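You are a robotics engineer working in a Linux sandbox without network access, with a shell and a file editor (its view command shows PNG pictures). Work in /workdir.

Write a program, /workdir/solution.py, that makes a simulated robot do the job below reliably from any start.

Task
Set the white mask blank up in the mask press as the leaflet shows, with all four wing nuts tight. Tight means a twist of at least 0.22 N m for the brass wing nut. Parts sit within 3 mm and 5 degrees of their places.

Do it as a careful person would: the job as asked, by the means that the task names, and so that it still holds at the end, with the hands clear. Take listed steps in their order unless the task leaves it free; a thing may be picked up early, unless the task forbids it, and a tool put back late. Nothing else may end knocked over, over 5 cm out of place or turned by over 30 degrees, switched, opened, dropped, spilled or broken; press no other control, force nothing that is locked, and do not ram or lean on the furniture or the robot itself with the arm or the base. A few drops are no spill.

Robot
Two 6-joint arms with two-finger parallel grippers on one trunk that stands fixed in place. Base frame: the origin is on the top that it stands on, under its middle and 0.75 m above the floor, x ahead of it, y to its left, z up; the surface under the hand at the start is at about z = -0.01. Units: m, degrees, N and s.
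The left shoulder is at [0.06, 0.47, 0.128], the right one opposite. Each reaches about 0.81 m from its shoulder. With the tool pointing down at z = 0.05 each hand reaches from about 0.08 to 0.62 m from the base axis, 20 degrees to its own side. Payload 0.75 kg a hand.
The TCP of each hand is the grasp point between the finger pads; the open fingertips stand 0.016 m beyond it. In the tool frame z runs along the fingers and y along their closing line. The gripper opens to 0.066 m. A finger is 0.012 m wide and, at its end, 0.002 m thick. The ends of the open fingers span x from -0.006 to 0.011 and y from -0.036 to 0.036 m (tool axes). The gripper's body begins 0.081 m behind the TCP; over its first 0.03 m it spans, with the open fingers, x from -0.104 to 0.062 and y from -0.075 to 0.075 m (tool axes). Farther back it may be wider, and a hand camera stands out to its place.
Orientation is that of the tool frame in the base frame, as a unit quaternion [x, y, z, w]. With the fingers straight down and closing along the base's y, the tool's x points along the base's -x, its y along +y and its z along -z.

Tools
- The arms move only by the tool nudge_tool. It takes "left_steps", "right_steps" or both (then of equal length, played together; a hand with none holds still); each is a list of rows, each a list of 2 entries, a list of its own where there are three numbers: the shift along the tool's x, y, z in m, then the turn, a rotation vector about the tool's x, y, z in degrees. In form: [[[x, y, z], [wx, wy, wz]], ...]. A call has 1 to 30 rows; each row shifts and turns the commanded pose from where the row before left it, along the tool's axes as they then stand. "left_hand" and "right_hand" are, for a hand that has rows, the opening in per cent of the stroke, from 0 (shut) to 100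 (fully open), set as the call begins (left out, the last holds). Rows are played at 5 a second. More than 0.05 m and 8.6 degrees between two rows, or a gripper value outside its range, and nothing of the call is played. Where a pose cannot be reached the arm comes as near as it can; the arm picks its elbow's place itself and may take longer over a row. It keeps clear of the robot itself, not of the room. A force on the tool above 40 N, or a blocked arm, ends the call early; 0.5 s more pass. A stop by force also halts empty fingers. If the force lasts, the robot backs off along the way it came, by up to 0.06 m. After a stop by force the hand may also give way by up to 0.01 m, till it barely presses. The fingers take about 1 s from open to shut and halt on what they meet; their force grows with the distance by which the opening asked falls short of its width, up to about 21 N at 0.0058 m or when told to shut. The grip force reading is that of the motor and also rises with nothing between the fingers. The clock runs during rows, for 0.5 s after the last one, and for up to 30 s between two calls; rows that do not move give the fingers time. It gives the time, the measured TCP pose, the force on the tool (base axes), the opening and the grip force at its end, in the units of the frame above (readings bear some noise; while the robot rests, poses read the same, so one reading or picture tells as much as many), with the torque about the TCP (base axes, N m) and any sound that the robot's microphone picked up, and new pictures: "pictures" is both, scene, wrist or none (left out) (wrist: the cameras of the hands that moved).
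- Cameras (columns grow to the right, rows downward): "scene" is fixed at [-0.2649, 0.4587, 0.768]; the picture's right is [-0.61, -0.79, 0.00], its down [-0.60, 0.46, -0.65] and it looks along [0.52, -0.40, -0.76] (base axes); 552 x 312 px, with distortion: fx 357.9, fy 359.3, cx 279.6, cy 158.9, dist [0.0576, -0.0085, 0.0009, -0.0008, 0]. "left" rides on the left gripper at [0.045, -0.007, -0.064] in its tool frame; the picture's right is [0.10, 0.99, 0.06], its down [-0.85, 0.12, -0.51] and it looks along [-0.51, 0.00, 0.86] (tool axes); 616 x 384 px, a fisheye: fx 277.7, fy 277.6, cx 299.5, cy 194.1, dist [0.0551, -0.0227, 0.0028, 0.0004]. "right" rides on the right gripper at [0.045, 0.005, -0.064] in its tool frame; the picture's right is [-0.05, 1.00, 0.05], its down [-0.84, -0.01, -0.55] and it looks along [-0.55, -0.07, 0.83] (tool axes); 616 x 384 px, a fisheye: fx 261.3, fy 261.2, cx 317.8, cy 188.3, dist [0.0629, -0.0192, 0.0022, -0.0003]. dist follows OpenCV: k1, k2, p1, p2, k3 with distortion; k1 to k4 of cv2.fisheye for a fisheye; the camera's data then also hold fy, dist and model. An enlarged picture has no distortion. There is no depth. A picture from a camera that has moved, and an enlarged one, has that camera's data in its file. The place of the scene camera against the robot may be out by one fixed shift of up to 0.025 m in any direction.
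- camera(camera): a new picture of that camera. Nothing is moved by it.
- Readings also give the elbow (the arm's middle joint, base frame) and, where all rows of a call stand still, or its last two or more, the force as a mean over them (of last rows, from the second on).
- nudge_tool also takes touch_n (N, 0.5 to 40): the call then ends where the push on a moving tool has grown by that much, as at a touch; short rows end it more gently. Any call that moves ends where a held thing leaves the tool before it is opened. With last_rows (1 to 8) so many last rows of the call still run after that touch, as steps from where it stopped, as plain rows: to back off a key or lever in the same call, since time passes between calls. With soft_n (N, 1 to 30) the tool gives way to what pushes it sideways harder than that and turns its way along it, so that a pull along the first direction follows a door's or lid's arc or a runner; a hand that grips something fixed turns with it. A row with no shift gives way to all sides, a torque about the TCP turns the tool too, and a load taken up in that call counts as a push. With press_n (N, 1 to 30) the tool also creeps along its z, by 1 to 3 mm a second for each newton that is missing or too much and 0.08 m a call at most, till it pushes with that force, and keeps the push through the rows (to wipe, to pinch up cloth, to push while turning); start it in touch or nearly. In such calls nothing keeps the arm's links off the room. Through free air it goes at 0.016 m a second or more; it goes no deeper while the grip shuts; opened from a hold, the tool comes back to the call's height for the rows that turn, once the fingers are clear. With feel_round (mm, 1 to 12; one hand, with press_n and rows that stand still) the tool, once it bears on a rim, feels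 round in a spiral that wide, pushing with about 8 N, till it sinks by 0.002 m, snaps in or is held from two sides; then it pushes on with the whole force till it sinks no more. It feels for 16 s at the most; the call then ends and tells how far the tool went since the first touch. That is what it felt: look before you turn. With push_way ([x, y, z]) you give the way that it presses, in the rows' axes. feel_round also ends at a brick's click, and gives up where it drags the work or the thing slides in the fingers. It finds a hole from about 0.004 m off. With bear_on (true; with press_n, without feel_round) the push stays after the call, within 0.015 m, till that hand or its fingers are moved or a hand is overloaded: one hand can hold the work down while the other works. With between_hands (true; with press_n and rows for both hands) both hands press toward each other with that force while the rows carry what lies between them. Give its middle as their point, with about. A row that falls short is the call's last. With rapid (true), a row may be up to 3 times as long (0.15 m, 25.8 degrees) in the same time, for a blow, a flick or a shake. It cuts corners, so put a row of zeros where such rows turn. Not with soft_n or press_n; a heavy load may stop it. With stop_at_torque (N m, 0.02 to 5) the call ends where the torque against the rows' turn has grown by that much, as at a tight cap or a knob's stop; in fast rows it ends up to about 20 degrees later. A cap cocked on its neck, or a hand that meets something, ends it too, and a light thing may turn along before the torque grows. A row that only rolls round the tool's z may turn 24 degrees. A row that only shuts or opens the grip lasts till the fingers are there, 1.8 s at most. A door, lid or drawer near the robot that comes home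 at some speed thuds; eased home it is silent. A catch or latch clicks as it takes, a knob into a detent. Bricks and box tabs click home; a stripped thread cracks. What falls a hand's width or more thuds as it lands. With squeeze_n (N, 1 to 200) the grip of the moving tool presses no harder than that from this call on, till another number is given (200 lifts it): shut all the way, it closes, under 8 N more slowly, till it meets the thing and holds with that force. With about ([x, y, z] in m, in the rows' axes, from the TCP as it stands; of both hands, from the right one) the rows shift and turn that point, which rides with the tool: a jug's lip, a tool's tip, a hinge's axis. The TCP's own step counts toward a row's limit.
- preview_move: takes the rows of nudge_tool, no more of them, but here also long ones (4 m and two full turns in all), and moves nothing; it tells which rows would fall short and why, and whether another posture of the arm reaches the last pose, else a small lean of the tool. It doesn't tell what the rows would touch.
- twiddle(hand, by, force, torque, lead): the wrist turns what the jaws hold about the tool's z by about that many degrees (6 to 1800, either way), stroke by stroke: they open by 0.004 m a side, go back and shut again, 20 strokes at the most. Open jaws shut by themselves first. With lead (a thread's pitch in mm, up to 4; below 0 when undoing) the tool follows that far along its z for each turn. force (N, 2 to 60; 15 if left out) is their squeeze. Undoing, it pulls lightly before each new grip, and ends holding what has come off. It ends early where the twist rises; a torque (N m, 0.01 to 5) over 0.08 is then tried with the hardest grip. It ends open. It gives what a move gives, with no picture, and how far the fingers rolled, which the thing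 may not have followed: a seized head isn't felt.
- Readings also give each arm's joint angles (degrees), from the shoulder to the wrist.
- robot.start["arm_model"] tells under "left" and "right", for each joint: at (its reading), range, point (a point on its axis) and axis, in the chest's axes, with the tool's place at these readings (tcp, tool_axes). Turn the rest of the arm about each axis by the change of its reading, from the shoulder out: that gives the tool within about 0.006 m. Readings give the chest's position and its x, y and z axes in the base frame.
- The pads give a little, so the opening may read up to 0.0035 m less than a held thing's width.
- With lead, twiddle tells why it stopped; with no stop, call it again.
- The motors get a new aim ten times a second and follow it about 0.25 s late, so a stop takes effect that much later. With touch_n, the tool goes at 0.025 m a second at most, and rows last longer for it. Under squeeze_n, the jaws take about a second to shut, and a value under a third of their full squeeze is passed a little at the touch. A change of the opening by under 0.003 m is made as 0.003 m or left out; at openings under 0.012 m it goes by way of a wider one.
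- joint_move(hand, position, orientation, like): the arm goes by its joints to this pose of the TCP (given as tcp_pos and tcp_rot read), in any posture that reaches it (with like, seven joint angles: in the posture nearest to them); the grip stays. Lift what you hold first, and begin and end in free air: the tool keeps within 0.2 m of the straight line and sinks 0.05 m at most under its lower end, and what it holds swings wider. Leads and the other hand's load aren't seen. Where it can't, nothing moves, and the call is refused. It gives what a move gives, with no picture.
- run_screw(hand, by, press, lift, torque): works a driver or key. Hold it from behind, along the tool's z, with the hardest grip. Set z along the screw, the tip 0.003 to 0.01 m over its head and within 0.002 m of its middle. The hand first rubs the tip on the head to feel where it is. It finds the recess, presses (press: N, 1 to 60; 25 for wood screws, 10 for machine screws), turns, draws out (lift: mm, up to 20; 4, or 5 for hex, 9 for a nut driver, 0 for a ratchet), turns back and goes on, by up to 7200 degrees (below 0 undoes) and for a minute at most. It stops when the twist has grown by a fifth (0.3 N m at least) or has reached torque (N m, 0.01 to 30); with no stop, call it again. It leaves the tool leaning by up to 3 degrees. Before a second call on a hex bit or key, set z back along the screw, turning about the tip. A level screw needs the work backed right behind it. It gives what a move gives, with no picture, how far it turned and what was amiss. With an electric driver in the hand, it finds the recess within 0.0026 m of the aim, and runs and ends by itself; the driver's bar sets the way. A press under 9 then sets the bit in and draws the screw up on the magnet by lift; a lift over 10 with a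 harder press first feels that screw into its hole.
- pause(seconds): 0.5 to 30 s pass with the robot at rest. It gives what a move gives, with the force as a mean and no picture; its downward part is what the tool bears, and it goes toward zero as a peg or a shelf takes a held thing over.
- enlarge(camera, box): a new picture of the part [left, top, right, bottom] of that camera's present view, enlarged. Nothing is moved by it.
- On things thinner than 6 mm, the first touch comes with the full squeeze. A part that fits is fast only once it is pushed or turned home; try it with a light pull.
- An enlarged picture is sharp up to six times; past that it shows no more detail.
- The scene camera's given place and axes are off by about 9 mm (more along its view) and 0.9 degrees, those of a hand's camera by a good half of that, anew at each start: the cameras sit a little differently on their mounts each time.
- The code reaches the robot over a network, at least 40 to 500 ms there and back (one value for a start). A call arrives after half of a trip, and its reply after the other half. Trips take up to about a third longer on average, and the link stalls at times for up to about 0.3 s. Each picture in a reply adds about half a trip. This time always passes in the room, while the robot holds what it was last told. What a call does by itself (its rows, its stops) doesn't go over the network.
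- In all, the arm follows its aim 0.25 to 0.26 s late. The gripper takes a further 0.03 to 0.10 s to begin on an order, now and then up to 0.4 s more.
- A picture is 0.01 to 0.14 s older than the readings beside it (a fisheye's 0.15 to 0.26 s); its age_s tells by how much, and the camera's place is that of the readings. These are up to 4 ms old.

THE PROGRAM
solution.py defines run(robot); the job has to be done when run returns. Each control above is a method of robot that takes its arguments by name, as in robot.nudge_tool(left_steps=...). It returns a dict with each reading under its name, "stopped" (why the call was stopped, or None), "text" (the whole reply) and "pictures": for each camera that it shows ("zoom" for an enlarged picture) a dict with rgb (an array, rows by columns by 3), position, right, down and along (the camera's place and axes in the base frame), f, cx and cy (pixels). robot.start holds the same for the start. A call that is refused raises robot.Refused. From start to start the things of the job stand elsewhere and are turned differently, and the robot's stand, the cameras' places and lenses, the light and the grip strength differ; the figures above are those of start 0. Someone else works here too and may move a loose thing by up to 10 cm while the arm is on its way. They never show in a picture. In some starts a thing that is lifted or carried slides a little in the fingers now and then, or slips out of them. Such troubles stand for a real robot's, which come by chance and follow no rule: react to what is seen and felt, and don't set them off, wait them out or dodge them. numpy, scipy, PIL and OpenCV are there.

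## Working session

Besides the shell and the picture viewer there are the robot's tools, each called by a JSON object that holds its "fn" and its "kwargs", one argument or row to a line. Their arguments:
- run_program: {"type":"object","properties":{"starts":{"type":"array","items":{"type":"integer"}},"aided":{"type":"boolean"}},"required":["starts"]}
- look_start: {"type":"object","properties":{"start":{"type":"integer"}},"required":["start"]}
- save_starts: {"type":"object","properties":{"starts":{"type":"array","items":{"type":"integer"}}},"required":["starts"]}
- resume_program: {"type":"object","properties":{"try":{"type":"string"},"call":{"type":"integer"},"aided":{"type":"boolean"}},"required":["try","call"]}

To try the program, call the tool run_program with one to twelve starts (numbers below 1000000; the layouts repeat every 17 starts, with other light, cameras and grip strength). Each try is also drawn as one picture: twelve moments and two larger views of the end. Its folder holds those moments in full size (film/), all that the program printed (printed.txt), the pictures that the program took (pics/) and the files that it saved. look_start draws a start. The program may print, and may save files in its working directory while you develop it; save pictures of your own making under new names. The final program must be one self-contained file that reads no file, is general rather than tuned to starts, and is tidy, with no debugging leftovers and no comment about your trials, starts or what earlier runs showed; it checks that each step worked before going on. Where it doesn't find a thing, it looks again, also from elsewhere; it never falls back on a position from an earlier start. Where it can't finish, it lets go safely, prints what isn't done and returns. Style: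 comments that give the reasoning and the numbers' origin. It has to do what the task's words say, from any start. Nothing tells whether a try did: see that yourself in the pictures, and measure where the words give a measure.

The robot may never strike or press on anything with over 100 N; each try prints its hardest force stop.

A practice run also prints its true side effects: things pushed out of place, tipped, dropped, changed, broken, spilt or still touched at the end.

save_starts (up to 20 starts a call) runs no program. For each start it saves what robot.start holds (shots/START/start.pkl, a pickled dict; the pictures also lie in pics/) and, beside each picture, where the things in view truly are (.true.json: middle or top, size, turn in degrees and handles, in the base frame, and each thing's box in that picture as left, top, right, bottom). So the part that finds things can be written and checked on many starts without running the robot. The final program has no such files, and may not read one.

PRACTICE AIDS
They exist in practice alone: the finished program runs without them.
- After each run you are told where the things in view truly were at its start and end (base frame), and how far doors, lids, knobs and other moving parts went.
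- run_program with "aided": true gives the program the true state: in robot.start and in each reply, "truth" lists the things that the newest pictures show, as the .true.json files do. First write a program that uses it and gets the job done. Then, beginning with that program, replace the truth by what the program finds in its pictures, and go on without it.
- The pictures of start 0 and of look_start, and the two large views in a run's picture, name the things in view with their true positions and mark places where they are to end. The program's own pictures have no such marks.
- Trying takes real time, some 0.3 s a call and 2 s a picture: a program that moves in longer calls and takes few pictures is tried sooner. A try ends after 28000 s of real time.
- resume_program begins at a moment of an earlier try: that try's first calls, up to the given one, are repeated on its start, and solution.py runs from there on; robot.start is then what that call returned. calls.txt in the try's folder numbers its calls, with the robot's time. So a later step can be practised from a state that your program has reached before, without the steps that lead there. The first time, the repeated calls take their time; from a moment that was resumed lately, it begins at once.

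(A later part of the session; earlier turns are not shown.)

```bash
cd /workdir && cat src/a_geometry.py src/b_shapes.py src/c_parts.py
```

```text
import contextlib
import itertools
import math
from collections import namedtuple
from functools import cached_property, lru_cache

import cv2
import numpy as np
from scipy.optimize import least_squares
from scipy.spatial import ConvexHull
from scipy.spatial.transform import Rotation

cv2.setNumThreads(1)

# ---------------------------------------------------------------------------
# Geometry. Lengths are in mm and angles in degrees; poses are 4 x 4 matrices.
# ---------------------------------------------------------------------------

UP = np.array([0.0, 0.0, 1.0])
norm = np.linalg.norm


def rot(vector):
    """The rotation matrix of a rotation vector."""
    return cv2.Rodrigues(np.radians(np.asarray(vector, float)))[0]


def rotvec(matrix):
    skew = np.array([matrix[2, 1] - matrix[1, 2], matrix[0, 2] - matrix[2, 0], matrix[1, 0] - matrix[0, 1]])
    angle = heading([np.trace(matrix[:3, :3]) - 1, norm(skew)])
    return angle * unit(skew) if angle < 170 else Rotation.from_matrix(matrix[:3, :3]).as_rotvec(degrees=True)


def pose(place=(0, 0, 0), turn=(0, 0, 0)):
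    """A pose from a place and a rotation vector or matrix."""
    T = np.eye(4)
    T[:3, :3] = turn if np.ndim(turn) == 2 else rot(turn)
    T[:3, 3] = place
    return T


def turned(x=0.0, y=0.0, z=0.0):
    return pose(turn=(x, y, z))


def shifted(x=0.0, y=0.0, z=0.0):
    return pose((x, y, z))


def inv(T):
    return pose(-T[:3, :3].T @ T[:3, 3], T[:3, :3].T)


def apply(T, points):
    return np.asarray(points, float) @ T[:3, :3].T + T[:3, 3]


def about(point, turn):
    """The motion that turns about a point."""
    return pose(point, turn) @ pose(-np.asarray(point, float))


def unit(v):
    return v / (norm(v, axis=-1, keepdims=True) + 1e-12)


def angle_between(a, b):
    return float(np.degrees(np.arccos(np.clip(unit(a) @ unit(b), -1, 1))))


def swing(a, b):
    """The shortest turn from direction a to direction b."""
    return unit(np.cross(a, b)) * angle_between(a, b)


def heading(v):
    return math.degrees(math.atan2(v[1], v[0]))


def tilt(T):
    return angle_between(T[:3, 2], UP)


def apart(A, B):
    """The distance and the angle between two poses."""
    return norm(A[:3, 3] - B[:3, 3]), norm(rotvec(A[:3, :3].T @ B[:3, :3]))


def blend(A, B, share):
    """The pose part of the way from A to B."""
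    turn = rotvec(A[:3, :3].T @ B[:3, :3])
    return pose(A[:3, 3] + share * (B[:3, 3] - A[:3, 3]), A[:3, :3] @ rot(share * turn))


def step_of(T):
    """A pose as six numbers: its shift and its rotation vector."""
    return np.r_[T[:3, 3], rotvec(T)]


def stepped(step):
    return pose(step[:3], step[3:])
# ---------------------------------------------------------------------------
# Shapes: edges to match in pictures, and convex solids that hide or collide.
# ---------------------------------------------------------------------------

class Shape:
    """Rows of `edges`: a point, the edge's direction, the normals of the two
    faces that meet there. An edge shows if it is a crease or lies on the
    outline. `solids` are the corner points of convex pieces."""

    def __init__(self, edges=(), solids=()):
        self.edges = np.concatenate(edges) if len(edges) else np.zeros((0, 4, 3))
        self.solids = [np.reshape(s, (-1, 3)) for s in solids]
        self.crease = np.sum(self.edges[:, 2] * self.edges[:, 3], 1) < 0.8

    def __add__(self, other):
        return Shape([self.edges, other.edges], self.solids + other.solids)

    def moved(self, T, scale=1.0):
        edges = self.edges @ T[:3, :3].T
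        edges[:, 0] = edges[:, 0] * scale + T[:3, 3]
        return Shape([edges], [apply(T, s * scale) for s in self.solids])

    @cached_property
    def corners(self):
        return np.concatenate(self.solids)

    @cached_property
    def middle(self):
        return (self.corners.min(0) + self.corners.max(0)) / 2

    @cached_property
    def radius(self):
        return norm(self.corners - self.middle, axis=1).max()

    @cached_property
    def points(self):
        """Corners and edge points, thinned to one in 2.5 mm, for collision tests."""
        points = np.vstack([self.corners, self.edges[:, 0]])
        return points[np.unique(np.round(points / 2.5), axis=0, return_index=True)[1]]

    @cached_property
    def planes(self):
        """For each solid: its face planes and a ball that holds it."""
        planes = []
        for solid in self.solids:
            # The bounding box's faces keep sharp corners from seeming to reach far out.
            bounds = np.column_stack([np.vstack([np.eye(3), -np.eye(3)]), np.r_[-solid.max(0), solid.min(0)]])
            faces = np.unique(np.vstack([ConvexHull(solid).equations, bounds]).round(4), axis=0)
            middle = (solid.min(0) + solid.max(0)) / 2
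            planes.append((faces.astype(np.float32), middle, norm(solid - middle, axis=1).max()))
        return planes

    def hides(self, points, eye, grow):
        """Which points are hidden from the eye by the solids, grown by `grow`."""
        hidden = np.zeros(len(points), bool)
        rays = eye - points
        lengths = np.sum(rays * rays, 1)
        for faces, middle, radius in self.planes:
            along = np.clip(np.sum((middle - points) * rays, 1) / lengths, 0, 1)
            near = np.flatnonzero(~hidden & (norm(points + along[:, None] * rays - middle, axis=1) < radius + grow))
            if len(near):
                height = points[near].astype(np.float32) @ faces[:, :3].T + (faces[:, 3] - grow)
                rate = rays[near].astype(np.float32) @ faces[:, :3].T + 1e-9
                cut = -height / rate
                enter = np.where(rate < 0, cut, 0).max(1).clip(0)
                leave = np.where(rate > 0, cut, 1).min(1).clip(None, 1)
                hidden[near] = enter < leave
        return hidden

    def clearance(self, points, far=30.0):
        """About how far each point is outside the solids (`far` at most)."""
        gap = np.full(len(points), far)
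        for faces, middle, radius in self.planes:
            near = np.flatnonzero(norm(points - middle, axis=1) < radius + far)
            if len(near):
                gap[near] = np.minimum(gap[near], (points[near] @ faces[:, :3].T + faces[:, 3]).max(1))
        return gap


def sample_edges(starts, ends, left, right, pitch):
    counts = np.maximum(1, np.round(norm(ends - starts, axis=1) / pitch)).astype(int)
    index = np.repeat(np.arange(len(counts)), counts)
    share = np.concatenate([(np.arange(n) + 0.5) / n for n in counts])[:, None]
    way = (ends - starts)[index]
    return np.stack([starts[index] + share * way, unit(way), left[index], right[index]], 1)


def loft(rings, pitch):
    """A solid through stacked rings of points, anticlockwise seen from the last."""
    rings = np.array(rings, float)
    ahead = np.roll(rings, -1, 1)
    walls = unit(np.cross(ahead[1:] - rings[:-1], rings[1:] - ahead[:-1]))
    caps = [unit(np.cross(rings[k], ahead[k]).sum(0)) * np.ones_like(rings[k]) for k in (0, -1)]
    faces = [-caps[0], *walls, caps[1]]
    edges = [sample_edges(rings[k], ahead[k], faces[k], faces[k + 1], pitch) for k in range(len(rings))]
    edges += [sample_edges(rings[k], rings[k + 1], wall, np.roll(wall, 1, 0), pitch) for k, wall in enumerate(walls)]
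    return Shape(edges, [rings])


def rim(ring, normal, pitch):
    """The mouth of a hole in a face; it shows whenever that face does."""
    normal = normal * np.ones_like(ring)
    return Shape([sample_edges(ring, np.roll(ring, -1, 0), normal, 0 * normal, pitch)])


def at_height(outline, z):
    return np.column_stack([outline, z * np.ones(len(outline))])


def upright(profile, y):
    """An outline in x and z, set at y."""
    return at_height(profile, y)[:, [0, 2, 1]]


def circle(diameter, n=24):
    a = np.arange(n) * 2 * np.pi / n
    return diameter / 2 * np.column_stack([np.cos(a), np.sin(a)])


def oblong(length, width):
    return np.array([[1, 1], [-1, 1], [-1, -1], [1, -1]]) * [length / 2, width / 2]


def almond(length, width, n=12):
    """The eye's outline: two circular arcs."""
    radius = (length ** 2 + width ** 2) / (4 * width)
    a = np.arcsin(length / 2 / radius) * np.linspace(1, -1, n, endpoint=False)
    arc = np.column_stack([radius * np.sin(a), radius * np.cos(a) - radius + width / 2])
    return np.vstack([arc, -arc])


def prism(outline, low, high, pitch):
    return loft([at_height(outline, low), at_height(outline, high)], pitch)


def box(low, high):
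    low, high = np.array(low, float), np.array(high, float)
    return prism(oblong(*(high - low)[:2]) + (low + high)[:2] / 2, low[2], high[2], 12)


def bore(diameter, height):
    ring = circle(diameter, 20)
    return rim(at_height(ring, height), UP, 2) + rim(at_height(ring, 0), -UP, 2)


class Thing:
    """A shape at a pose."""

    def __init__(self, shape, T, kind=None):
        self.shape, self.kind = shape, kind
        self.put(T)

    def put(self, T):
        self.pose, self.back = T, inv(T)
        self.middle, self.corners = apply(T, self.shape.middle), apply(T, self.shape.corners)
        self.low, self.high = self.corners.min(0), self.corners.max(0)

    def hides(self, points, eye, grow):
        return self.shape.hides(apply(self.back, points), apply(self.back, eye), grow)

    def gap(self, others, far=25.0):
        """About the distance to the nearest of other things (`far` at most; below 0 if they overlap)."""
        for other in others:
            if np.maximum(self.low - other.high, other.low - self.high).max() < far:
                T = self.back @ other.pose
                far = min(self.shape.clearance(apply(T, other.shape.points), far).min(),
                          other.shape.clearance(apply(inv(T), self.shape.points), far).min())
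        return far
# ---------------------------------------------------------------------------
# The parts, as measured from pictures of a set whose base plate is 224 mm
# long; one common scale is found while the job runs. A part's origin is the
# middle of its underside, with x along the mask and y toward its brow.
# ---------------------------------------------------------------------------

PLATE_TOP, DOME_TOP, STUD_TOP = 15.55, 54.23, 107.64
PLATE_FOOT = -1.8                      # the plate's rounded edge hides its foot
BOARD = 8.5                            # thickness of the board under the press
DOME_RADIUS, MASK_RADIUS, MASK_TOP = 142.45, 144.5, 33.2
BLOCK_HEIGHT, MOULD_TOP, HANDLE_TOP = 51.25, 49.9, 69.75
BAR_HEIGHT, COLLAR_HEIGHT, HUB_HEIGHT = 11.4, 9.45, 9.48
STUDS = oblong(152.28, 136.96)
EYES = [pose((side * 37.1, -3.84, 0), (0, 0, side * 10)) for side in (1, -1)]
EYE_RIMS = [apply(eye, at_height(almond(41.8, 19.45), 0))[:, :2] for eye in EYES]
HALF_TURN = turned(z=180)
DOWN = np.diag([-1.0, 1, -1, 1])       # the tool with its fingers straight down


def arch(x, top, radius):
    return top - radius + np.sqrt(radius ** 2 - x ** 2)


def arched_rim(outline, top, radius, pitch):
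    x = outline[:, 0]
    normal = np.column_stack([x, 0 * x, arch(x, radius, radius)]) / radius
    return rim(at_height(outline, arch(x, top, radius)), normal, pitch)


def press_shape():
    x = np.linspace(90.45, -90.45, 21)
    dome = np.vstack([np.column_stack([x, arch(x, DOME_TOP, DOME_RADIUS)]), [[x[-1], PLATE_TOP], [x[0], PLATE_TOP]]])
    shape = prism(oblong(224, 174.7), 0, PLATE_TOP, 6) + loft([upright(dome, y) for y in (51.47, -51.47)], 6)
    for outline in EYE_RIMS:
        shape += arched_rim(outline, DOME_TOP, DOME_RADIUS, 3)
    for stud in STUDS:
        rings = (7.2, 22), (7.2, STUD_TOP - 1.5), (5.8, STUD_TOP)
        shape += loft([at_height(circle(d, 12) + stud, z) for d, z in rings], 5)
        shape += Shape(solids=prism(circle(14.4, 8) + stud, PLATE_TOP, 22, 9).solids)
    return shape


def block_shape():
    end, body = almond(35.2, 13.3), almond(39.6, 17.9)
    rings = (end, 0), (body, 2.8), (body, BLOCK_HEIGHT - 2.8), (end, BLOCK_HEIGHT)
    return loft([at_height(*ring) for ring in rings], 2)


def mask_shape():
    half = np.array([(14, -31), (20, -31.8), (30, -36), (40, -40.4), (50, -41.5), (60, -39.5), (70, -33.5),
                     (75, -27.5), (80, -19.5), (85, -14.5), (90.2, -11), (90.2, 44), (80, 39.3), (70, 36.7),
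                     (60, 35), (50, 34), (40, 33.7), (30, 34), (20, 35.3), (10, 39.5), (5, 43), (0, 48.5)])
    edges = arched_rim(np.vstack([half, half[-2::-1] * [-1, 1]]), MASK_TOP, MASK_RADIUS, 4).edges
    on_nose = (abs(edges[:, 0, 0]) < 14) & (edges[:, 0, 1] < 0)     # it stands out of the arch
    slats = [[(x, y, arch(x, MASK_TOP, MASK_RADIUS) - z) for x in (a, a + 20) for y in (-39, 39) for z in (0, 2)]
             for a in range(-90, 90, 20)]
    nose = [(0, 10, MASK_TOP), (-12, -33, MASK_TOP), (12, -33, MASK_TOP), (0, -39, MASK_TOP + 11)]
    shape = Shape([edges[~on_nose]], slats + [nose])
    for outline in EYE_RIMS:
        shape += arched_rim(outline, MASK_TOP, MASK_RADIUS, 2)
    return shape


def mould_shape():
    body = prism(oblong(195.6, 102.5), 0, MOULD_TOP, 5)
    shape = Shape([body.edges[body.edges[:, 0, 2] > 1]], body.solids)   # the underside is hollow
    for outline in EYE_RIMS:
        shape += rim(at_height(outline, MOULD_TOP), UP, 2)
    return shape + prism(oblong(19.2, 43.75), MOULD_TOP, HANDLE_TOP, 3)


def bar_shape():
    shape = prism(oblong(18.9, 163.4), 0, BAR_HEIGHT, 3)
    for y in (68.48, -68.48):
        shape += bore(9.2, BAR_HEIGHT).moved(shifted(y=y))
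    return shape


def collar_shape():
    return prism(circle(18.07, 32), 0, COLLAR_HEIGHT, 1.5) + bore(8.53, COLLAR_HEIGHT)


def nut_shape():
    profile = np.array([(8.5, 1.8), (13.3, 3), (19.7, 11.3), (19.1, 18), (16.9, 20.3), (10.7, 19.7), (6.6, 9.4)])
    wing = loft([upright(profile, y) for y in (1.67, -1.67)], 1.5)
    return prism(circle(17.06, 32), 0, HUB_HEIGHT, 1.5) + bore(8.13, HUB_HEIGHT) + wing + wing.moved(HALF_TURN)


@lru_cache(64)
def finger_shape(opening):
    """Both fingers in the tool's frame; only the edges near their tips are straight."""
    tip = [(9.29, 0, 15.2), (9.29, 0.25, 15.2), (-1.26, 0.25, 15.2), (-1.26, 0, 15.2)]
    waist = [(23.6, 4.45, -30), (16.7, 23.3, -30), (-17.6, 23.3, -30), (-17.6, 4.45, -30)]
    root = [(x, y, z) for x in (-28, 29) for y in (6, 40) for z in (-45, -78)]
    shape = Shape()
    for side in (1, -1):
        tips, waists, roots = [(np.array(ring) + (0, opening / 2, 0)) * (1, side, 1) for ring in (tip, waist, root)]
        end = loft([waists[::side], tips[::side]], 1.2)
        shape += Shape([end.edges[end.edges[:, 0, 2] > -22]], end.solids + [np.vstack([waists, roots])])
    return shape


def palm_shape(camera):
    """The rest of the hand: rail, motor, bracket (the task's bounds) and camera."""
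    return (box((-32, -75, -111), (32, 75, -78)) + box((-45, -50, -200), (45, 50, -111))
            + box((-104, -30, -111), (-32, 30, -81)) + box((-120, -30, -150), (-32, 30, -111))
            + box(camera - (17, 17, 45), camera + (17, 17, 4)))


def leaflet_shape():
    """An A3 sheet that leans back on a foot, facing -x."""
    card = loft([upright(np.array([(-96, 0), (96, 0), (38, 265)]), y) for y in (210, -210)], 12)
    x, z = card.edges[:, 0, 0], card.edges[:, 0, 2]
    return Shape([card.edges[x + 96 - z * 134 / 265 < 1]], card.solids)


class Grip:
    """A way to hold a part: `pose` is the hand's in the part's frame.

    The point `pinch` of the tool comes to `point`; the fingers close along the
    part's y turned by `yaw`, and lean about that line by `pitch`."""

    def __init__(self, point, width, yaw=0, pitch=0, cost=0, fits=True, pinch=(4, 0, 13)):
        self.pose = shifted(*point) @ turned(z=yaw) @ DOWN @ turned(y=pitch) @ inv(shifted(*pinch))
        self.width, self.cost = width, cost + (pitch / 30) ** 2
        self.fits = fits               # whether the part may be put on the press like this


class Kind:
    """A sort of part. `colour` picks out its pixels from logarithms of red,
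    green and blue; `rests` are the ways it may lie, each with the angles to
    try; `twins` are the turns that leave it the same."""

    def __init__(self, name, count, shape, colour, rests, twins, grips, squeeze=200, spare=12):
        self.name, self.count, self.shape, self.colour, self.rests = name, count, shape, colour, rests
        self.twins = [about(shape.middle, twin[:3, :3]) for twin in twins]
        self.grips, self.squeeze, self.spare = sorted(grips, key=lambda grip: grip.cost), squeeze, spare
        self.cell = float(np.clip(shape.radius / 45, 0.45, 1.5))     # mm, for sweeps

    def resting(self, place, floor):
        """The poses that it may have on a floor, with its middle over a place."""
        poses = []
        for rest, yaws in self.rests:
            middle, low = apply(rest, self.shape.middle), apply(rest, self.shape.corners)[:, 2].min()
            poses += [pose((*place[:2], floor), (0, 0, yaw)) @ shifted(*-middle[:2], -low) @ rest for yaw in yaws]
        return poses


def make_kinds(scale):
    """The six sorts of part, in the leaflet's order."""
    same, flip = np.eye(4), turned(x=180)
    leans = range(-60, 61, 10)

    def sized(shape):
        return shape.moved(same, scale)

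    def grips(point, width, pitches=leans, **more):
        return [Grip(np.multiply(point, scale), width * scale, pitch=pitch, **more) for pitch in pitches]

    block = Kind("eye block", 2, sized(block_shape()), lambda r, g, b: (r - g > 0.36) & (r - g > g - b + 0.2),
                 [(same, range(0, 180, 6)), (turned(x=90), range(0, 180, 6))],
                 [same, HALF_TURN, flip, flip @ HALF_TURN],
                 grips((0, 0, 42.5), 17.9, range(-20, 21, 10)) + grips((0, 0, 45), 17.9, cost=1)
                 + grips((0, 0, 44), 39.6, yaw=90, cost=3) + grips((0, 0, 34), 39.6, yaw=90, cost=2, fits=False))
    # The mask is wider than the jaws: they take the bridge of its nose through
    # both eyes, where these are as wide as a fingertip, and press it lightly.
    mask = Kind("mask", 1, sized(mask_shape()), None, [(same, range(0, 360, 5))], [same],
                [grip for yaw in (90, -90) for grip in grips((0, -6.3, 28), 46, range(-30, 31, 10), yaw=yaw)],
                squeeze=8, spare=14)
    mould = Kind("top mould", 1, sized(mould_shape()), None, [(same, range(0, 360, 4))], [same],
                 [grip for yaw, width, cost in ((0, 19.2, 0), (180, 19.2, 0), (90, 43.75, 2), (-90, 43.75, 2))
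                  for grip in grips((0, 0, 57), width, range(-40, 41, 10), yaw=yaw, cost=cost)])
    bar = Kind("clamp bar", 2, sized(bar_shape()), lambda r, g, b: (b - r > 0.3) & (b - g > 0.1),
               [(same, range(0, 180, 2))], [same, HALF_TURN, flip, flip @ HALF_TURN],
               grips((0, 0, 4.5), 18.9, (-10, 0, 10)) + grips((0, 0, 7), 18.9, cost=1))
    collar = Kind("collar", 4, sized(collar_shape()), lambda r, g, b: np.maximum(r, b) < -0.4,
                  [(same, [0]), (turned(x=90), range(0, 180, 12)), (turned(x=35), range(0, 360, 24))],
                  [turned(z=yaw) @ side for yaw in range(0, 360, 15) for side in (same, flip)],
                  grips((0, 0, 4.5), 18.07) + grips((0, 0, 7), 18.07, cost=1))
    # To be screwed on, a nut is held by its wing tips, right on the wrist's axis.
    nut = Kind("wing nut", 4, sized(nut_shape()), lambda r, g, b: (g - b > 0.36) & (g - b > r - g + 0.1),
               [(same, range(0, 180, 8)), (turned(x=121), range(0, 360, 10)), (turned(y=37), range(0, 360, 12))],
               [same, HALF_TURN],
               grips((0, 0, 4), 39.4, [0], yaw=90, pinch=(0, 0, 15))
               + grips((0, 0, 14), 39.4, range(-90, 91, 10), yaw=90, cost=1, fits=False, pinch=(4, 0, 10))
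               + [grip for yaw in (-20, 0, 20) for grip in grips((0, 0, 6.5), 17.06, yaw=yaw, fits=False)])
    return block, mask, mould, bar, collar, nut
```

```bash
cd /workdir && cat src/d_vision.py src/e_arm.py src/f_calibration.py
```

```text
# ---------------------------------------------------------------------------
# Vision: a shape's edges are slid over a picture to find it, then fitted.
# ---------------------------------------------------------------------------

class View:
    """A hand camera's picture, with the state of its arm at that moment."""

    def __init__(self, arm, picture):
        self.arm, self.rgb = arm, picture["rgb"]
        self.joints, self.opening = arm.joints_at(picture), arm.opening
        self.focus = np.array([picture["f"], picture.get("fy", picture["f"])])
        self.centre = np.array([picture["cx"], picture["cy"]])
        self.size = np.array(self.rgb.shape[1::-1])
        self.lens = None
        if picture.get("model") == "fisheye":
            angle = np.linspace(0, 1.5, 300)
            self.lens = angle, angle * np.polyval([*picture["dist"][::-1], 1], angle ** 2)

    @property
    def hand(self):
        return self.arm.hand_at(self.joints)

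    @property
    def camera(self):
        return self.hand @ self.arm.mount

    @property
    def fingers(self):
        return Thing(finger_shape(round(self.opening, 1)), self.hand)

    @cached_property
    def image(self):
        """Logarithms make an edge's strength the same in light and in shade."""
        return cv2.GaussianBlur(np.log(self.rgb.astype(np.float32) + 25), (0, 0), 0.8)

    def coloured(self, test):
        """A mask of the pixels that pass a test; the picture's middle brightness counts as 0."""
        even = cv2.GaussianBlur(self.image, (0, 0), self.focus[0] / 900) - self.arm.tint.astype(np.float32)
        even -= np.percentile(even[::8, ::8, 1], 65)
        return test(*np.moveaxis(even, 2, 0)).astype(np.uint8)

    def pixels(self, points):
        """Where points of the camera's frame show."""
        if self.lens is None:
            return points[..., :2] / points[..., 2:].clip(1) * self.focus + self.centre
        angle = np.arctan2(norm(points[..., :2], axis=-1), points[..., 2])
        return unit(points[..., :2]) * np.interp(angle, *self.lens)[..., None] * self.focus + self.centre

    def project(self, points):
        return self.pixels(apply(inv(self.camera), points))

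    def ray(self, pixel):
        flat = (pixel - self.centre) / self.focus
        if self.lens is not None:
            flat = unit(flat) * np.tan(np.interp(norm(flat), *self.lens[::-1]))
        return self.camera[:3, :3] @ unit(np.append(flat, 1))

    def covers(self, pixels, margin=4):
        """Which pixels lie in the picture; a fisheye's ends in a dark ring."""
        inside = np.all((pixels > margin) & (pixels < self.size - margin), -1)
        if self.lens is not None:
            inside &= norm(pixels - self.centre, axis=-1) < 0.48 * self.size[0] - margin
        return inside

    def outline(self, things, grow=5):
        """A mask of the pixels that the things take up."""
        mask = np.zeros(self.rgb.shape[:2], np.uint8)
        for thing in things:
            for solid in thing.shape.solids:
                corners = self.project(apply(thing.pose, solid)).clip(-5000, 5000)
                cv2.fillConvexPoly(mask, cv2.convexHull(corners.astype(np.int32)), 1)
        return cv2.dilate(mask, np.ones((2 * grow + 1,) * 2, np.uint8))


def showing(shape, T, eye, others=(), most=600):
    """The edges of a shape at pose T that can be seen from the eye."""
    own_eye = apply(inv(T), eye)
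    toward = unit(own_eye - shape.edges[:, 0])
    a, b = np.sum(toward * shape.edges[:, 2], 1), np.sum(toward * shape.edges[:, 3], 1)
    edges = shape.edges[(a * b < 0) | (shape.crease & (np.maximum(a, b) > 0.1))]
    edges = edges[np.linspace(0, len(edges) - 1, min(most, len(edges))).astype(int)]
    edges = edges[~shape.hides(edges[:, 0], own_eye, -0.5)]
    for other in others:
        edges = edges[~other.hides(apply(T, edges[:, 0]), eye, 1.2)]
    return edges


def sweep(view, shape, poses, reach, cell, others=(), plane=np.eye(3)):
    """Slides each pose by up to `reach` along the plane's x and y, and gives
    (share of edges matched, best pose) for each, the best first.

    The picture is redrawn on layers parallel to the plane, where a slide of
    the shape is a plain shift whatever the perspective."""
    frame = pose(apply(poses[0], shape.middle), plane)
    camera = view.camera
    eye = apply(inv(frame), camera[:3, 3])
    steps = int(np.ceil(reach / cell))
    half = steps + int(1.25 * shape.radius / cell) + 4
    grid = np.dstack(np.meshgrid(*[np.arange(-half, half + 1) * cell] * 2)).reshape(-1, 2)
    spacing = max(3 * cell, 1.5 * cell * abs(eye[2]) / reach)
    image = cv2.GaussianBlur(view.image, (0, 0), max(0.3, 0.4 * cell * view.focus[0] / norm(eye)))
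    blind = view.outline([view.fingers])

    @lru_cache(None)
    def layer(level):
        """How well each of eight edge directions is met, all over one layer."""
        pixels = view.pixels(apply(inv(camera) @ frame, at_height(grid, level * spacing)))
        pixels = pixels.reshape(2 * half + 1, -1, 2).astype(np.float32)
        flat = cv2.remap(image, pixels, None, cv2.INTER_LINEAR, borderMode=cv2.BORDER_REPLICATE)
        unseen = ~view.covers(pixels) | (cv2.remap(blind, pixels, None, cv2.INTER_NEAREST) > 0)
        dx, dy = (cv2.Sobel(flat, -1, *order, scale=0.25) for order in ((1, 0), (0, 1)))
        xx, yy, xy = (cv2.transform(product, np.ones((1, 3))) for product in (dx * dx, dy * dy, dx * dy))
        strength, maps = (xx + yy) / (xx + yy + 0.012), []
        for angle in np.arange(8) * np.pi / 8:
            s, c = float(np.sin(angle)), float(np.cos(angle))
            met = strength * cv2.pow((s * s * xx - 2 * s * c * xy + c * c * yy) / (xx + yy + 1e-9), 4)
            met = 0.7 * cv2.dilate(met, np.ones((3, 3))) + 0.3 * met
            maps.append(np.where(unseen, np.float32(0.3), met))
        return maps

    found = []
    for T in poses:
        edges = showing(shape, T, camera[:3, 3], others, most=260)
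        if len(edges) < 12:
            continue
        points = apply(inv(frame) @ T, np.stack([edges[:, 0], edges[:, 0] + edges[:, 1]]))
        levels = np.round(points[0, :, 2] / spacing).astype(int)
        cast = eye[:2] + (points - eye)[..., :2] * ((levels * spacing - eye[2]) / (points[..., 2] - eye[2]))[..., None]
        ways = np.round(np.arctan2(*(cast[1] - cast[0]).T[::-1]) * 8 / np.pi).astype(int) % 8
        starts = np.round(cast[0] / cell).astype(int).clip(steps - half, half - steps) + half - steps
        total = np.zeros((2 * steps + 1,) * 2, np.float32)
        for level, way, (x, y) in zip(levels.tolist(), ways.tolist(), starts.tolist()):
            total += layer(level)[way][y:y + len(total), x:x + len(total)]
        _, best, _, (x, y) = cv2.minMaxLoc(total)
        found.append((best / len(edges), pose(plane @ [(x - steps) * cell, (y - steps) * cell, 0]) @ T))
    return sorted(found, key=lambda item: -item[0]) or [(0.0, poses[0])]


def match_edges(view, edges, M, reach):
    """Looks across each edge (M: shape in camera) for a near, strong step in
    colour; gives its pixel, the direction looked along and a weight."""
    points = apply(M, edges[:, 0])
    pixels = view.pixels(points)
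    along = unit(view.pixels(points + 0.1 * edges[:, 1] @ M[:3, :3].T) - pixels)
    across = along[:, ::-1] * [1, -1]
    offsets = np.arange(-reach - 2, reach + 3.0)
    lines = pixels[:, None] + offsets[:, None] * across[:, None]
    profile = sum(cv2.remap(view.image, (lines + side * along[:, None]).astype(np.float32), None,
                            cv2.INTER_LINEAR, borderMode=cv2.BORDER_REPLICATE) for side in (-1.5, 0, 1.5)) / 3
    step = norm(profile[:, 2:] - profile[:, :-2], axis=2)
    before, here, after, offsets = step[:, :-2], step[:, 1:-1], step[:, 2:], offsets[2:-2]
    peak = (here >= after) & (here > before)
    best = np.arange(len(edges)), (peak * here ** 2 / (here ** 2 + 0.01) * np.exp(-(offsets / reach) ** 2)).argmax(1)
    fine = (0.5 * (before - after) / (before - 2 * here + after - 1e-9))[best].clip(-0.5, 0.5)
    weight = peak[best] * np.clip((here[best] - 0.03) / 0.08, 0, 1)
    return pixels + (offsets[best[1]] + fine)[:, None] * across, across, weight


class Fit:
    """A shape's pose, fitted to the edges in one or more views.

    It starts at T, which is about `off` mm from the truth, and is held to T
    by `spread` (three shifts and three turns, in `axes`). `score` is the share
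    of the edges that were met; `information` tells how firmly the pictures
    alone fix a step of the pose in its own frame, and `pull` which way."""

    def __init__(self, views, shape, T, off, spread, others=(), axes=np.eye(3)):
        self.pose, self.score, self.count = T, 0.0, 0
        start = pose(apply(T, shape.middle), axes)
        cameras = [view.camera for view in views]
        hiders = [[*others, view.fingers] for view in views]
        stiffness = 1 / np.square(spread, dtype=float)
        for narrowing in (1, 0.6, 0.35, 0.2, 0):
            matches = []
            for view, camera, hiding in zip(views, cameras, hiders):
                M = inv(camera) @ self.pose
                edges = showing(shape, self.pose, camera[:3, 3], hiding)
                edges = edges[view.covers(view.pixels(apply(M, edges[:, 0])))]
                if len(edges) >= 8:
                    distance = np.median(norm(apply(M, edges[:, 0]), axis=1))
                    reach = int(np.clip(narrowing * off * view.focus[0] / distance, 3, 30))
                    matches.append((view, inv(camera), edges[:, 0], reach, *match_edges(view, edges, M, reach)))
            if not matches:
                return
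            for _ in range(3):
                self.weigh(matches)
                # The prior is about the shape's middle; the step is in the shape's frame.
                turn = axes.T @ self.pose[:3, :3]
                lever = np.radians(np.cross(np.eye(3), shape.middle)).T
                link = np.block([[turn, turn @ lever], [0 * turn, turn]])
                drift = step_of(inv(start) @ self.pose @ inv(T) @ start)
                step = np.linalg.solve(self.information + link.T * stiffness @ link,
                                       self.pull - link.T @ (stiffness * drift))
                self.pose = self.pose @ stepped(step)
        self.weigh(matches)

    def weigh(self, matches):
        self.information, self.pull, met = np.zeros((6, 6)), np.zeros(6), []
        for view, back, points, reach, found, across, weight in matches:
            M = back @ self.pose
            pixels = view.pixels(apply(M, points))
            miss = np.sum((found - pixels) * across, 1)
            slope = np.sum((view.pixels(apply(M, points + 0.1 * np.eye(3)[:, None])) - pixels) * across, 2).T / 0.1
            slope = np.hstack([slope, np.radians(np.cross(points, slope))])
            # An edge is good to half a pixel, and the models to about 0.15 mm.
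            noise = np.hypot(reach / 5, 0.15 * norm(slope[:, :3], axis=1))
            trust = weight / (1 + (miss / (1.5 * noise)) ** 2) / (2 * noise) ** 2
            self.information += slope.T * trust @ slope
            self.pull += slope.T @ (trust * miss)
            met.append(weight * np.exp(-(miss / (2.5 * noise)) ** 2))
        met = np.concatenate(met)
        self.score, self.count = met.mean(), len(met)
# ---------------------------------------------------------------------------
# An arm. "Read" poses are what the motors tell; "hand" poses are where the
# tool truly is, that is, after the joint offsets that the calibration finds.
# ---------------------------------------------------------------------------

STROKE = 66.0
STILL = [[0, 0, 0], [0, 0, 0]]


class Trouble(Exception):
    """A step did not work out."""


def spin(axis, degrees):
    """A rotation about x, y or z (0, 1, 2); quicker than the general form."""
    c, s = math.cos(math.radians(degrees)), math.sin(math.radians(degrees))
    return np.array([[[1, 0, 0], [0, c, -s], [0, s, c]],
                     [[c, 0, s], [0, 1, 0], [-s, 0, c]],
                     [[c, -s, 0], [s, c, 0], [0, 0, 1]]][axis])


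def camera_pose(picture):
    axes = np.column_stack([picture["right"], picture["down"], picture["along"]])
    return pose(1000 * np.array(picture["position"]), Rotation.from_matrix(axes).as_matrix())


class Arm:
    def __init__(self, robot, name):
        self.robot, self.name, self.reply = robot, name, robot.start
        model = robot.start["arm_model"][name]
        shoulder, elbow, wrist = 1000 * np.array(model["point"])[[1, 3, 5]]
        self.side = np.sign(model["axis"][0][2])
        self.shoulder = shoulder + np.round(1000 * np.array(robot.start["chest position"]))
        self.upper, self.fore = norm(elbow - shoulder), norm(wrist - elbow)
        self.tool = norm(1000 * np.array(model["tcp"]) - wrist)
        outward = spin(2, self.side * model["at"][0])[:, 0]
        self.crook = heading([(elbow - shoulder)[2], (elbow - shoulder) @ outward]) - model["at"][1]
        self.limits = np.delete(model["range"], 2, 0).T          # the third joint is a dummy
        picture = robot.start["pictures"][name]
        self.given_mount = inv(self.read) @ camera_pose(picture)
        self.offsets, self.stand, self.mount = np.zeros(6), np.eye(4), self.given_mount
        self.palm = palm_shape(self.given_mount[:3, 3])
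        self.wide = View(self, picture)
        self.home = shifted(280, self.shoulder[1], 220) @ DOWN
        self.command = None            # the pose that the robot's rows go on from
        self.trim = np.zeros((2, 6))   # learnt lag of each joint, going down and going up
        self.tint = np.zeros(3)        # how its camera shows white
        self.held = None               # a Thing, with its pose in the hand

    # Readings.

    def reading(self, key):
        return np.array(self.reply[f"{self.name}_{key}"])

    @property
    def read(self):
        return pose(1000 * self.reading("tcp_pos"), Rotation.from_quat(self.reading("tcp_rot")).as_matrix())

    @property
    def opening(self):
        return 1000 * float(self.reading("width"))

    @property
    def joints(self):
        return self.inverse(self.read)

    @property
    def hand(self):
        return self.hand_at(self.joints)

    def joints_at(self, picture):
        """A picture's pose has one more digit than the other readings."""
        return self.inverse(camera_pose(picture) @ inv(self.given_mount))

    # Kinematics.

    def forward(self, q):
        base = spin(2, self.side * q[0])
        fore = base @ spin(1, q[1] + q[2] - 90)
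        tool = fore @ spin(0, self.side * q[3]) @ spin(1, q[4]) @ spin(0, self.side * q[5]) @ spin(1, 90)
        wrist = self.shoulder + self.upper * base @ spin(1, q[1] + self.crook)[:, 2] + self.fore * fore[:, 0]
        return pose(wrist + self.tool * tool[:, 2], tool)

    def inverse(self, T):
        """The joints for a read pose, elbow up; too far away, the arm comes out straight."""
        wrist = T[:3, 3] - self.tool * T[:3, 2] - self.shoulder
        far = (wrist @ wrist - self.upper ** 2 - self.fore ** 2) / (2 * self.upper * self.fore)
        bend = math.acos(min(1, max(-1, far)))
        lift = heading([self.upper + self.fore * math.cos(bend), self.fore * math.sin(bend)])
        q2 = heading([wrist[2], math.hypot(*wrist[:2])]) - lift - self.crook
        q3 = math.degrees(bend) + self.crook
        M = (spin(2, heading(wrist)) @ spin(1, q2 + q3 - 90)).T @ T[:3, :3] @ spin(1, -90)
        q4, q6 = heading([-M[2, 0], M[1, 0]]), heading([M[0, 2], M[0, 1]])
        q5 = heading([M[0, 0], math.hypot(M[1, 0], M[2, 0])])
        return np.array([self.side * heading(wrist), q2, q3, self.side * q4, q5, self.side * q6])

    def burden(self, q):
        """The weight's lever on each joint, in m, taking the arm as one mass in the hand."""
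        elbow = self.upper * math.sin(math.radians(q[1] + self.crook))
        fore = spin(1, q[1] + q[2] - 90)
        rolled = fore @ spin(0, self.side * q[3])
        lever = np.cross(rolled @ spin(1, q[4])[:, 0], -UP) * self.tool / 3
        outer = 0.8 * self.fore * fore[0, 0] + lever[1]
        return np.array([0, 1.3 * elbow + outer, outer, self.side * lever @ fore[:, 0], lever @ rolled[:, 1], 0]) / 1000

    def hand_at(self, q):
        return self.stand @ self.forward(q + self.offsets)

    def joints_for(self, hand):
        return self.inverse(inv(self.stand) @ hand) - self.offsets

    def slack(self, hand):
        """By how many degrees a pose keeps off joint limits, a straight elbow and a straight wrist."""
        q = self.joints_for(hand)
        return min(*(q - self.limits[0] - 3), *(self.limits[1] - q - 3), q[2] - self.crook - 12, q[4] - 12)

    def raised(self, hand, height):
        """A pose lifted to at least this height, and drawn in as far as that takes."""
        if height <= hand[2, 3]:
            return hand
        hand = shifted(z=height - hand[2, 3]) @ hand
        wrist = apply(hand, (0, 0, -self.tool)) - self.shoulder
        excess = norm(wrist[:2]) - math.sqrt((0.98 * (self.upper + self.fore)) ** 2 - wrist[2] ** 2)
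        return shifted(*-max(excess, 0) * unit(wrist[:2])) @ hand

    # Motion.

    def aim(self, q, way):
        """The command that brings the joints to q when they move `way` (-1 to 1).

        They sag in step with their burden and trail by their friction, which
        at the shoulder alone makes up to 16 mm between going up and down."""
        burden = self.burden(q)
        sag = -np.array([0, 2.2, 2.7, 2.0, 2.0, 0]) * burden
        friction = np.array([0.22, 0.25, 0.15, 0.06, 0.1, 0.35]) + 0.75 * abs(burden)
        return q + sag + friction * way + (self.trim[0] * (1 - way) + self.trim[1] * (1 + way)) / 2

    def anchor(self):
        """Rows are relative; this move on the spot tells what they are relative to."""
        self.command = self.forward(self.aim(self.joints, 0))
        self.reply = self.robot.joint_move(
            hand=self.name, position=(self.command[:3, 3] / 1000).tolist(), like=self.reading("joint angles").tolist(),
            orientation=Rotation.from_matrix(self.command[:3, :3]).as_quat().tolist())

    def play(self, rows, **options):
        """Plays rows; gives whether all of them ran."""
        self.reply = self.robot.nudge_tool(**{f"{self.name}_steps": rows}, **options)
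        if self.reply["stopped"] or "short" in self.reply["text"]:
            print('   !! stop', self.reply["stopped"], [l for l in self.reply["text"].split('\n') if 'short' in l])  #dev
            self.command = self.forward(self.aim(self.joints, 0))
            return False
        for shift, turn in rows:
            self.command = self.command @ pose(1000 * np.array(shift), turn)
        return True

    def rows_along(self, path, pace):
        """Rows through a list of joint vectors, at `pace` mm and 7.5 degrees a row at most."""
        rows, at, command = [], self.joints, self.command
        for goal in path:
            way = np.clip((goal - at) / 0.08, -1, 1)
            coarse = [self.forward(q) for q in np.linspace(at, goal, 7)]
            count = math.ceil(6 * max(max(np.divide(apart(*pair), (pace, 7.5))) for pair in zip(coarse, coarse[1:])))
            for q in np.linspace(at, goal, max(count, 1) + 1)[1:]:
                following = self.forward(self.aim(q, way))
                parts = math.ceil(max(np.divide(apart(command, following), (49, 8.5))) + 1e-9)
                for share in range(parts, 0, -1):
                    step = step_of(inv(command) @ blend(command, following, 1 / share))
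                    rows.append([(step[:3] / 1000).tolist(), step[3:].tolist()])
                    command = command @ stepped(step)
            at = goal
        return rows, way

    def follow(self, path, pace=30.0, free=True, **options):
        """Moves through joint vectors. In `free` air, what is left over trims later moves."""
        rows, way = self.rows_along(path, pace)
        for first in range(0, len(rows), 30):
            if not self.play(rows[first:first + 30], **options):
                raise Trouble(f"the {self.name} arm was stopped")
        STOPS.append((self.name, free, self.held is not None, path[-1], way, self.inverse(self.command), self.joints, len(rows)))  #dev
        if free:
            self.trim += 0.4 * np.clip(path[-1] - self.joints, -0.8, 0.8) * np.array([1.3 - way, 1.3 + way]) / 2.3

    def line(self, goal):
        """The joint vectors along a straight way to a hand pose."""
        count = math.ceil(max(np.divide(apart(self.hand, goal), (15, 8))) + 1e-9)
        return [self.joints_for(blend(self.hand, goal, k / count)) for k in range(1, count + 1)]

    def slide(self, goal, pace=15.0, free=True):
        if self.slack(goal) < -2:
            raise Trouble(f"the {self.name} arm does not reach")
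        self.follow(self.line(goal), pace, free)

    def settle(self, goal, within=0.6, tries=8):
        """Each move ends some 0.7 mm off by chance, so go again till it is near enough."""
        for n in range(tries):
            self.slide(goal)
            miss = apply(self.hand, (0, 0, 15)) - apply(goal, (0, 0, 15))
            if norm(miss * (1, 1, 0.6)) < within:
                break
        note('settle', n + 1, miss)  #dev

    def grip(self, opening, squeeze=200):
        """Sets the jaws and gives them the time to get there."""
        rows = [STILL] * (2 + int(abs(opening - self.opening) / 12) + 4 * (squeeze < 200))
        self.play(rows, **{f"{self.name}_hand": float(np.clip(100 * opening / STROKE, 0, 100))}, squeeze_n=squeeze)

    # Pictures.

    def look(self):
        """The whole fisheye picture; a row of rest first, as pictures are up to 0.26 s old."""
        self.play([STILL], pictures="wrist")
        return View(self, self.reply["pictures"][self.name])

    def zoom(self, points, margin=12):
        """An enlarged picture of the square that holds the points, as far as it can."""
        self.play([STILL])
        size = self.wide.size
        pixels = self.wide.pixels(apply(inv(self.hand @ self.mount), points)).clip(0, size)
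        half = int(np.clip(np.ptp(pixels, axis=0).max() / 2 + margin, 52, size[1] / 2))
        x, y = np.clip((pixels.min(0) + pixels.max(0)) / 2, half, size - half).astype(int).tolist()
        reply = self.robot.enlarge(camera=self.name, box=[x - half, y - half, x + half, y + half])
        return View(self, reply["pictures"]["zoom"])
# ---------------------------------------------------------------------------
# Calibration. The hands are degrees off their readings, and the fits have
# under 1 mm to spare. Pictures of the press from many sides give the arms'
# errors, the cameras' mounts, the parts' scale and the press's pose together.
# ---------------------------------------------------------------------------

class Calibration:
    # Expected errors of one arm: joint offsets, how its base stands, camera mount.
    ARM_SPREAD = [1, 1, 1, 3, 2, 4] + [1, 1, 1, 0.6, 0.6, 0.01] + [5, 5, 9, 0.5, 0.5, 0.5]

    def __init__(self, arms):
        self.arms, self.sightings = arms, []
        self.first_guess = np.eye(4)
        self.mean = np.zeros(43)       # both arms, the scale in per cent, the press
        self.covariance = np.diag(np.square(2 * self.ARM_SPREAD + [4] + [40, 40, 25, 0.4, 0.4, 10]))
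        self.use(self.mean)

    def use(self, state):
        self.state = state
        for arm, (offsets, stand, mount) in zip(self.arms, state[:36].reshape(2, 3, 6)):
            arm.offsets, arm.mount = offsets, arm.given_mount @ stepped(mount)
            arm.stand = pose(stand[:3]) @ about(arm.shoulder * (1, 1, 0.5), stand[3:])
        self.scale, self.press = 1 + state[36] / 100, self.first_guess @ stepped(state[37:])

    def add(self, view, fit, scale):
        """Takes in a fit of the press's model, which had the given scale."""
        covariance = np.linalg.inv(fit.information + np.diag([0.01] * 3 + [0.1] * 3))
        camera = inv(fit.pose @ stepped(covariance @ fit.pull)) @ view.camera
        # The camera strays from the arm's model by about 0.12 mm and 0.04 degrees.
        lever = np.vstack([np.radians(np.cross(camera[:3, 3], np.eye(3))).T, np.eye(3)])
        covariance += np.diag([0.12 ** 2] * 3 + [0] * 3) + 0.04 ** 2 * lever @ lever.T
        self.sightings.append((view.arm, view.joints, scale, camera, np.linalg.cholesky(np.linalg.inv(covariance)).T))
        self.solve()

    def misfits(self, state):
        self.use(state)
        misfits = []
        for arm, joints, scale, camera, weight in self.sightings:
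            expected = inv(arm.hand_at(joints) @ arm.mount) @ self.press
            expected[:3, 3] *= scale / self.scale      # a model that is too large is seen too far away
            misfits.append(weight @ step_of(camera @ expected))
        return np.array(misfits)

    def solve(self):
        """Gauss-Newton steps; a sighting that stays far off the rest loses its weight."""
        state, prior = self.state, np.linalg.inv(self.covariance)
        for _ in range(2):
            misfit = self.misfits(state).ravel()
            slope = np.array([self.misfits(state + 0.01 * e).ravel() - misfit for e in np.eye(len(state))]).T / 0.01
            trust = np.ones(len(misfit))
            for _ in range(6):
                self.information = prior + slope.T * trust @ slope
                step = -np.linalg.solve(self.information, prior @ (state - self.mean) + slope.T @ (trust * misfit))
                self.strain = norm((misfit + slope @ step).reshape(-1, 6), axis=1)
                trust = np.repeat(1 / (1 + (self.strain / 5) ** 2), 6)
            state = state + step
        self.use(state)

    def loosen(self, moved_to=None):
        """The press stands loose and may have been pushed: keep the arms' calibration, doubt its pose."""
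        if self.sightings:
            self.covariance = np.linalg.inv(self.information)
        self.covariance[37:, 37:] += np.diag(np.square([3, 3, 0.3, 0.1, 0.1, 1.5]))
        self.first_guess = self.press if moved_to is None else moved_to
        self.mean, self.sightings = np.r_[self.state[:37], np.zeros(6)], []
        self.use(self.mean)
```

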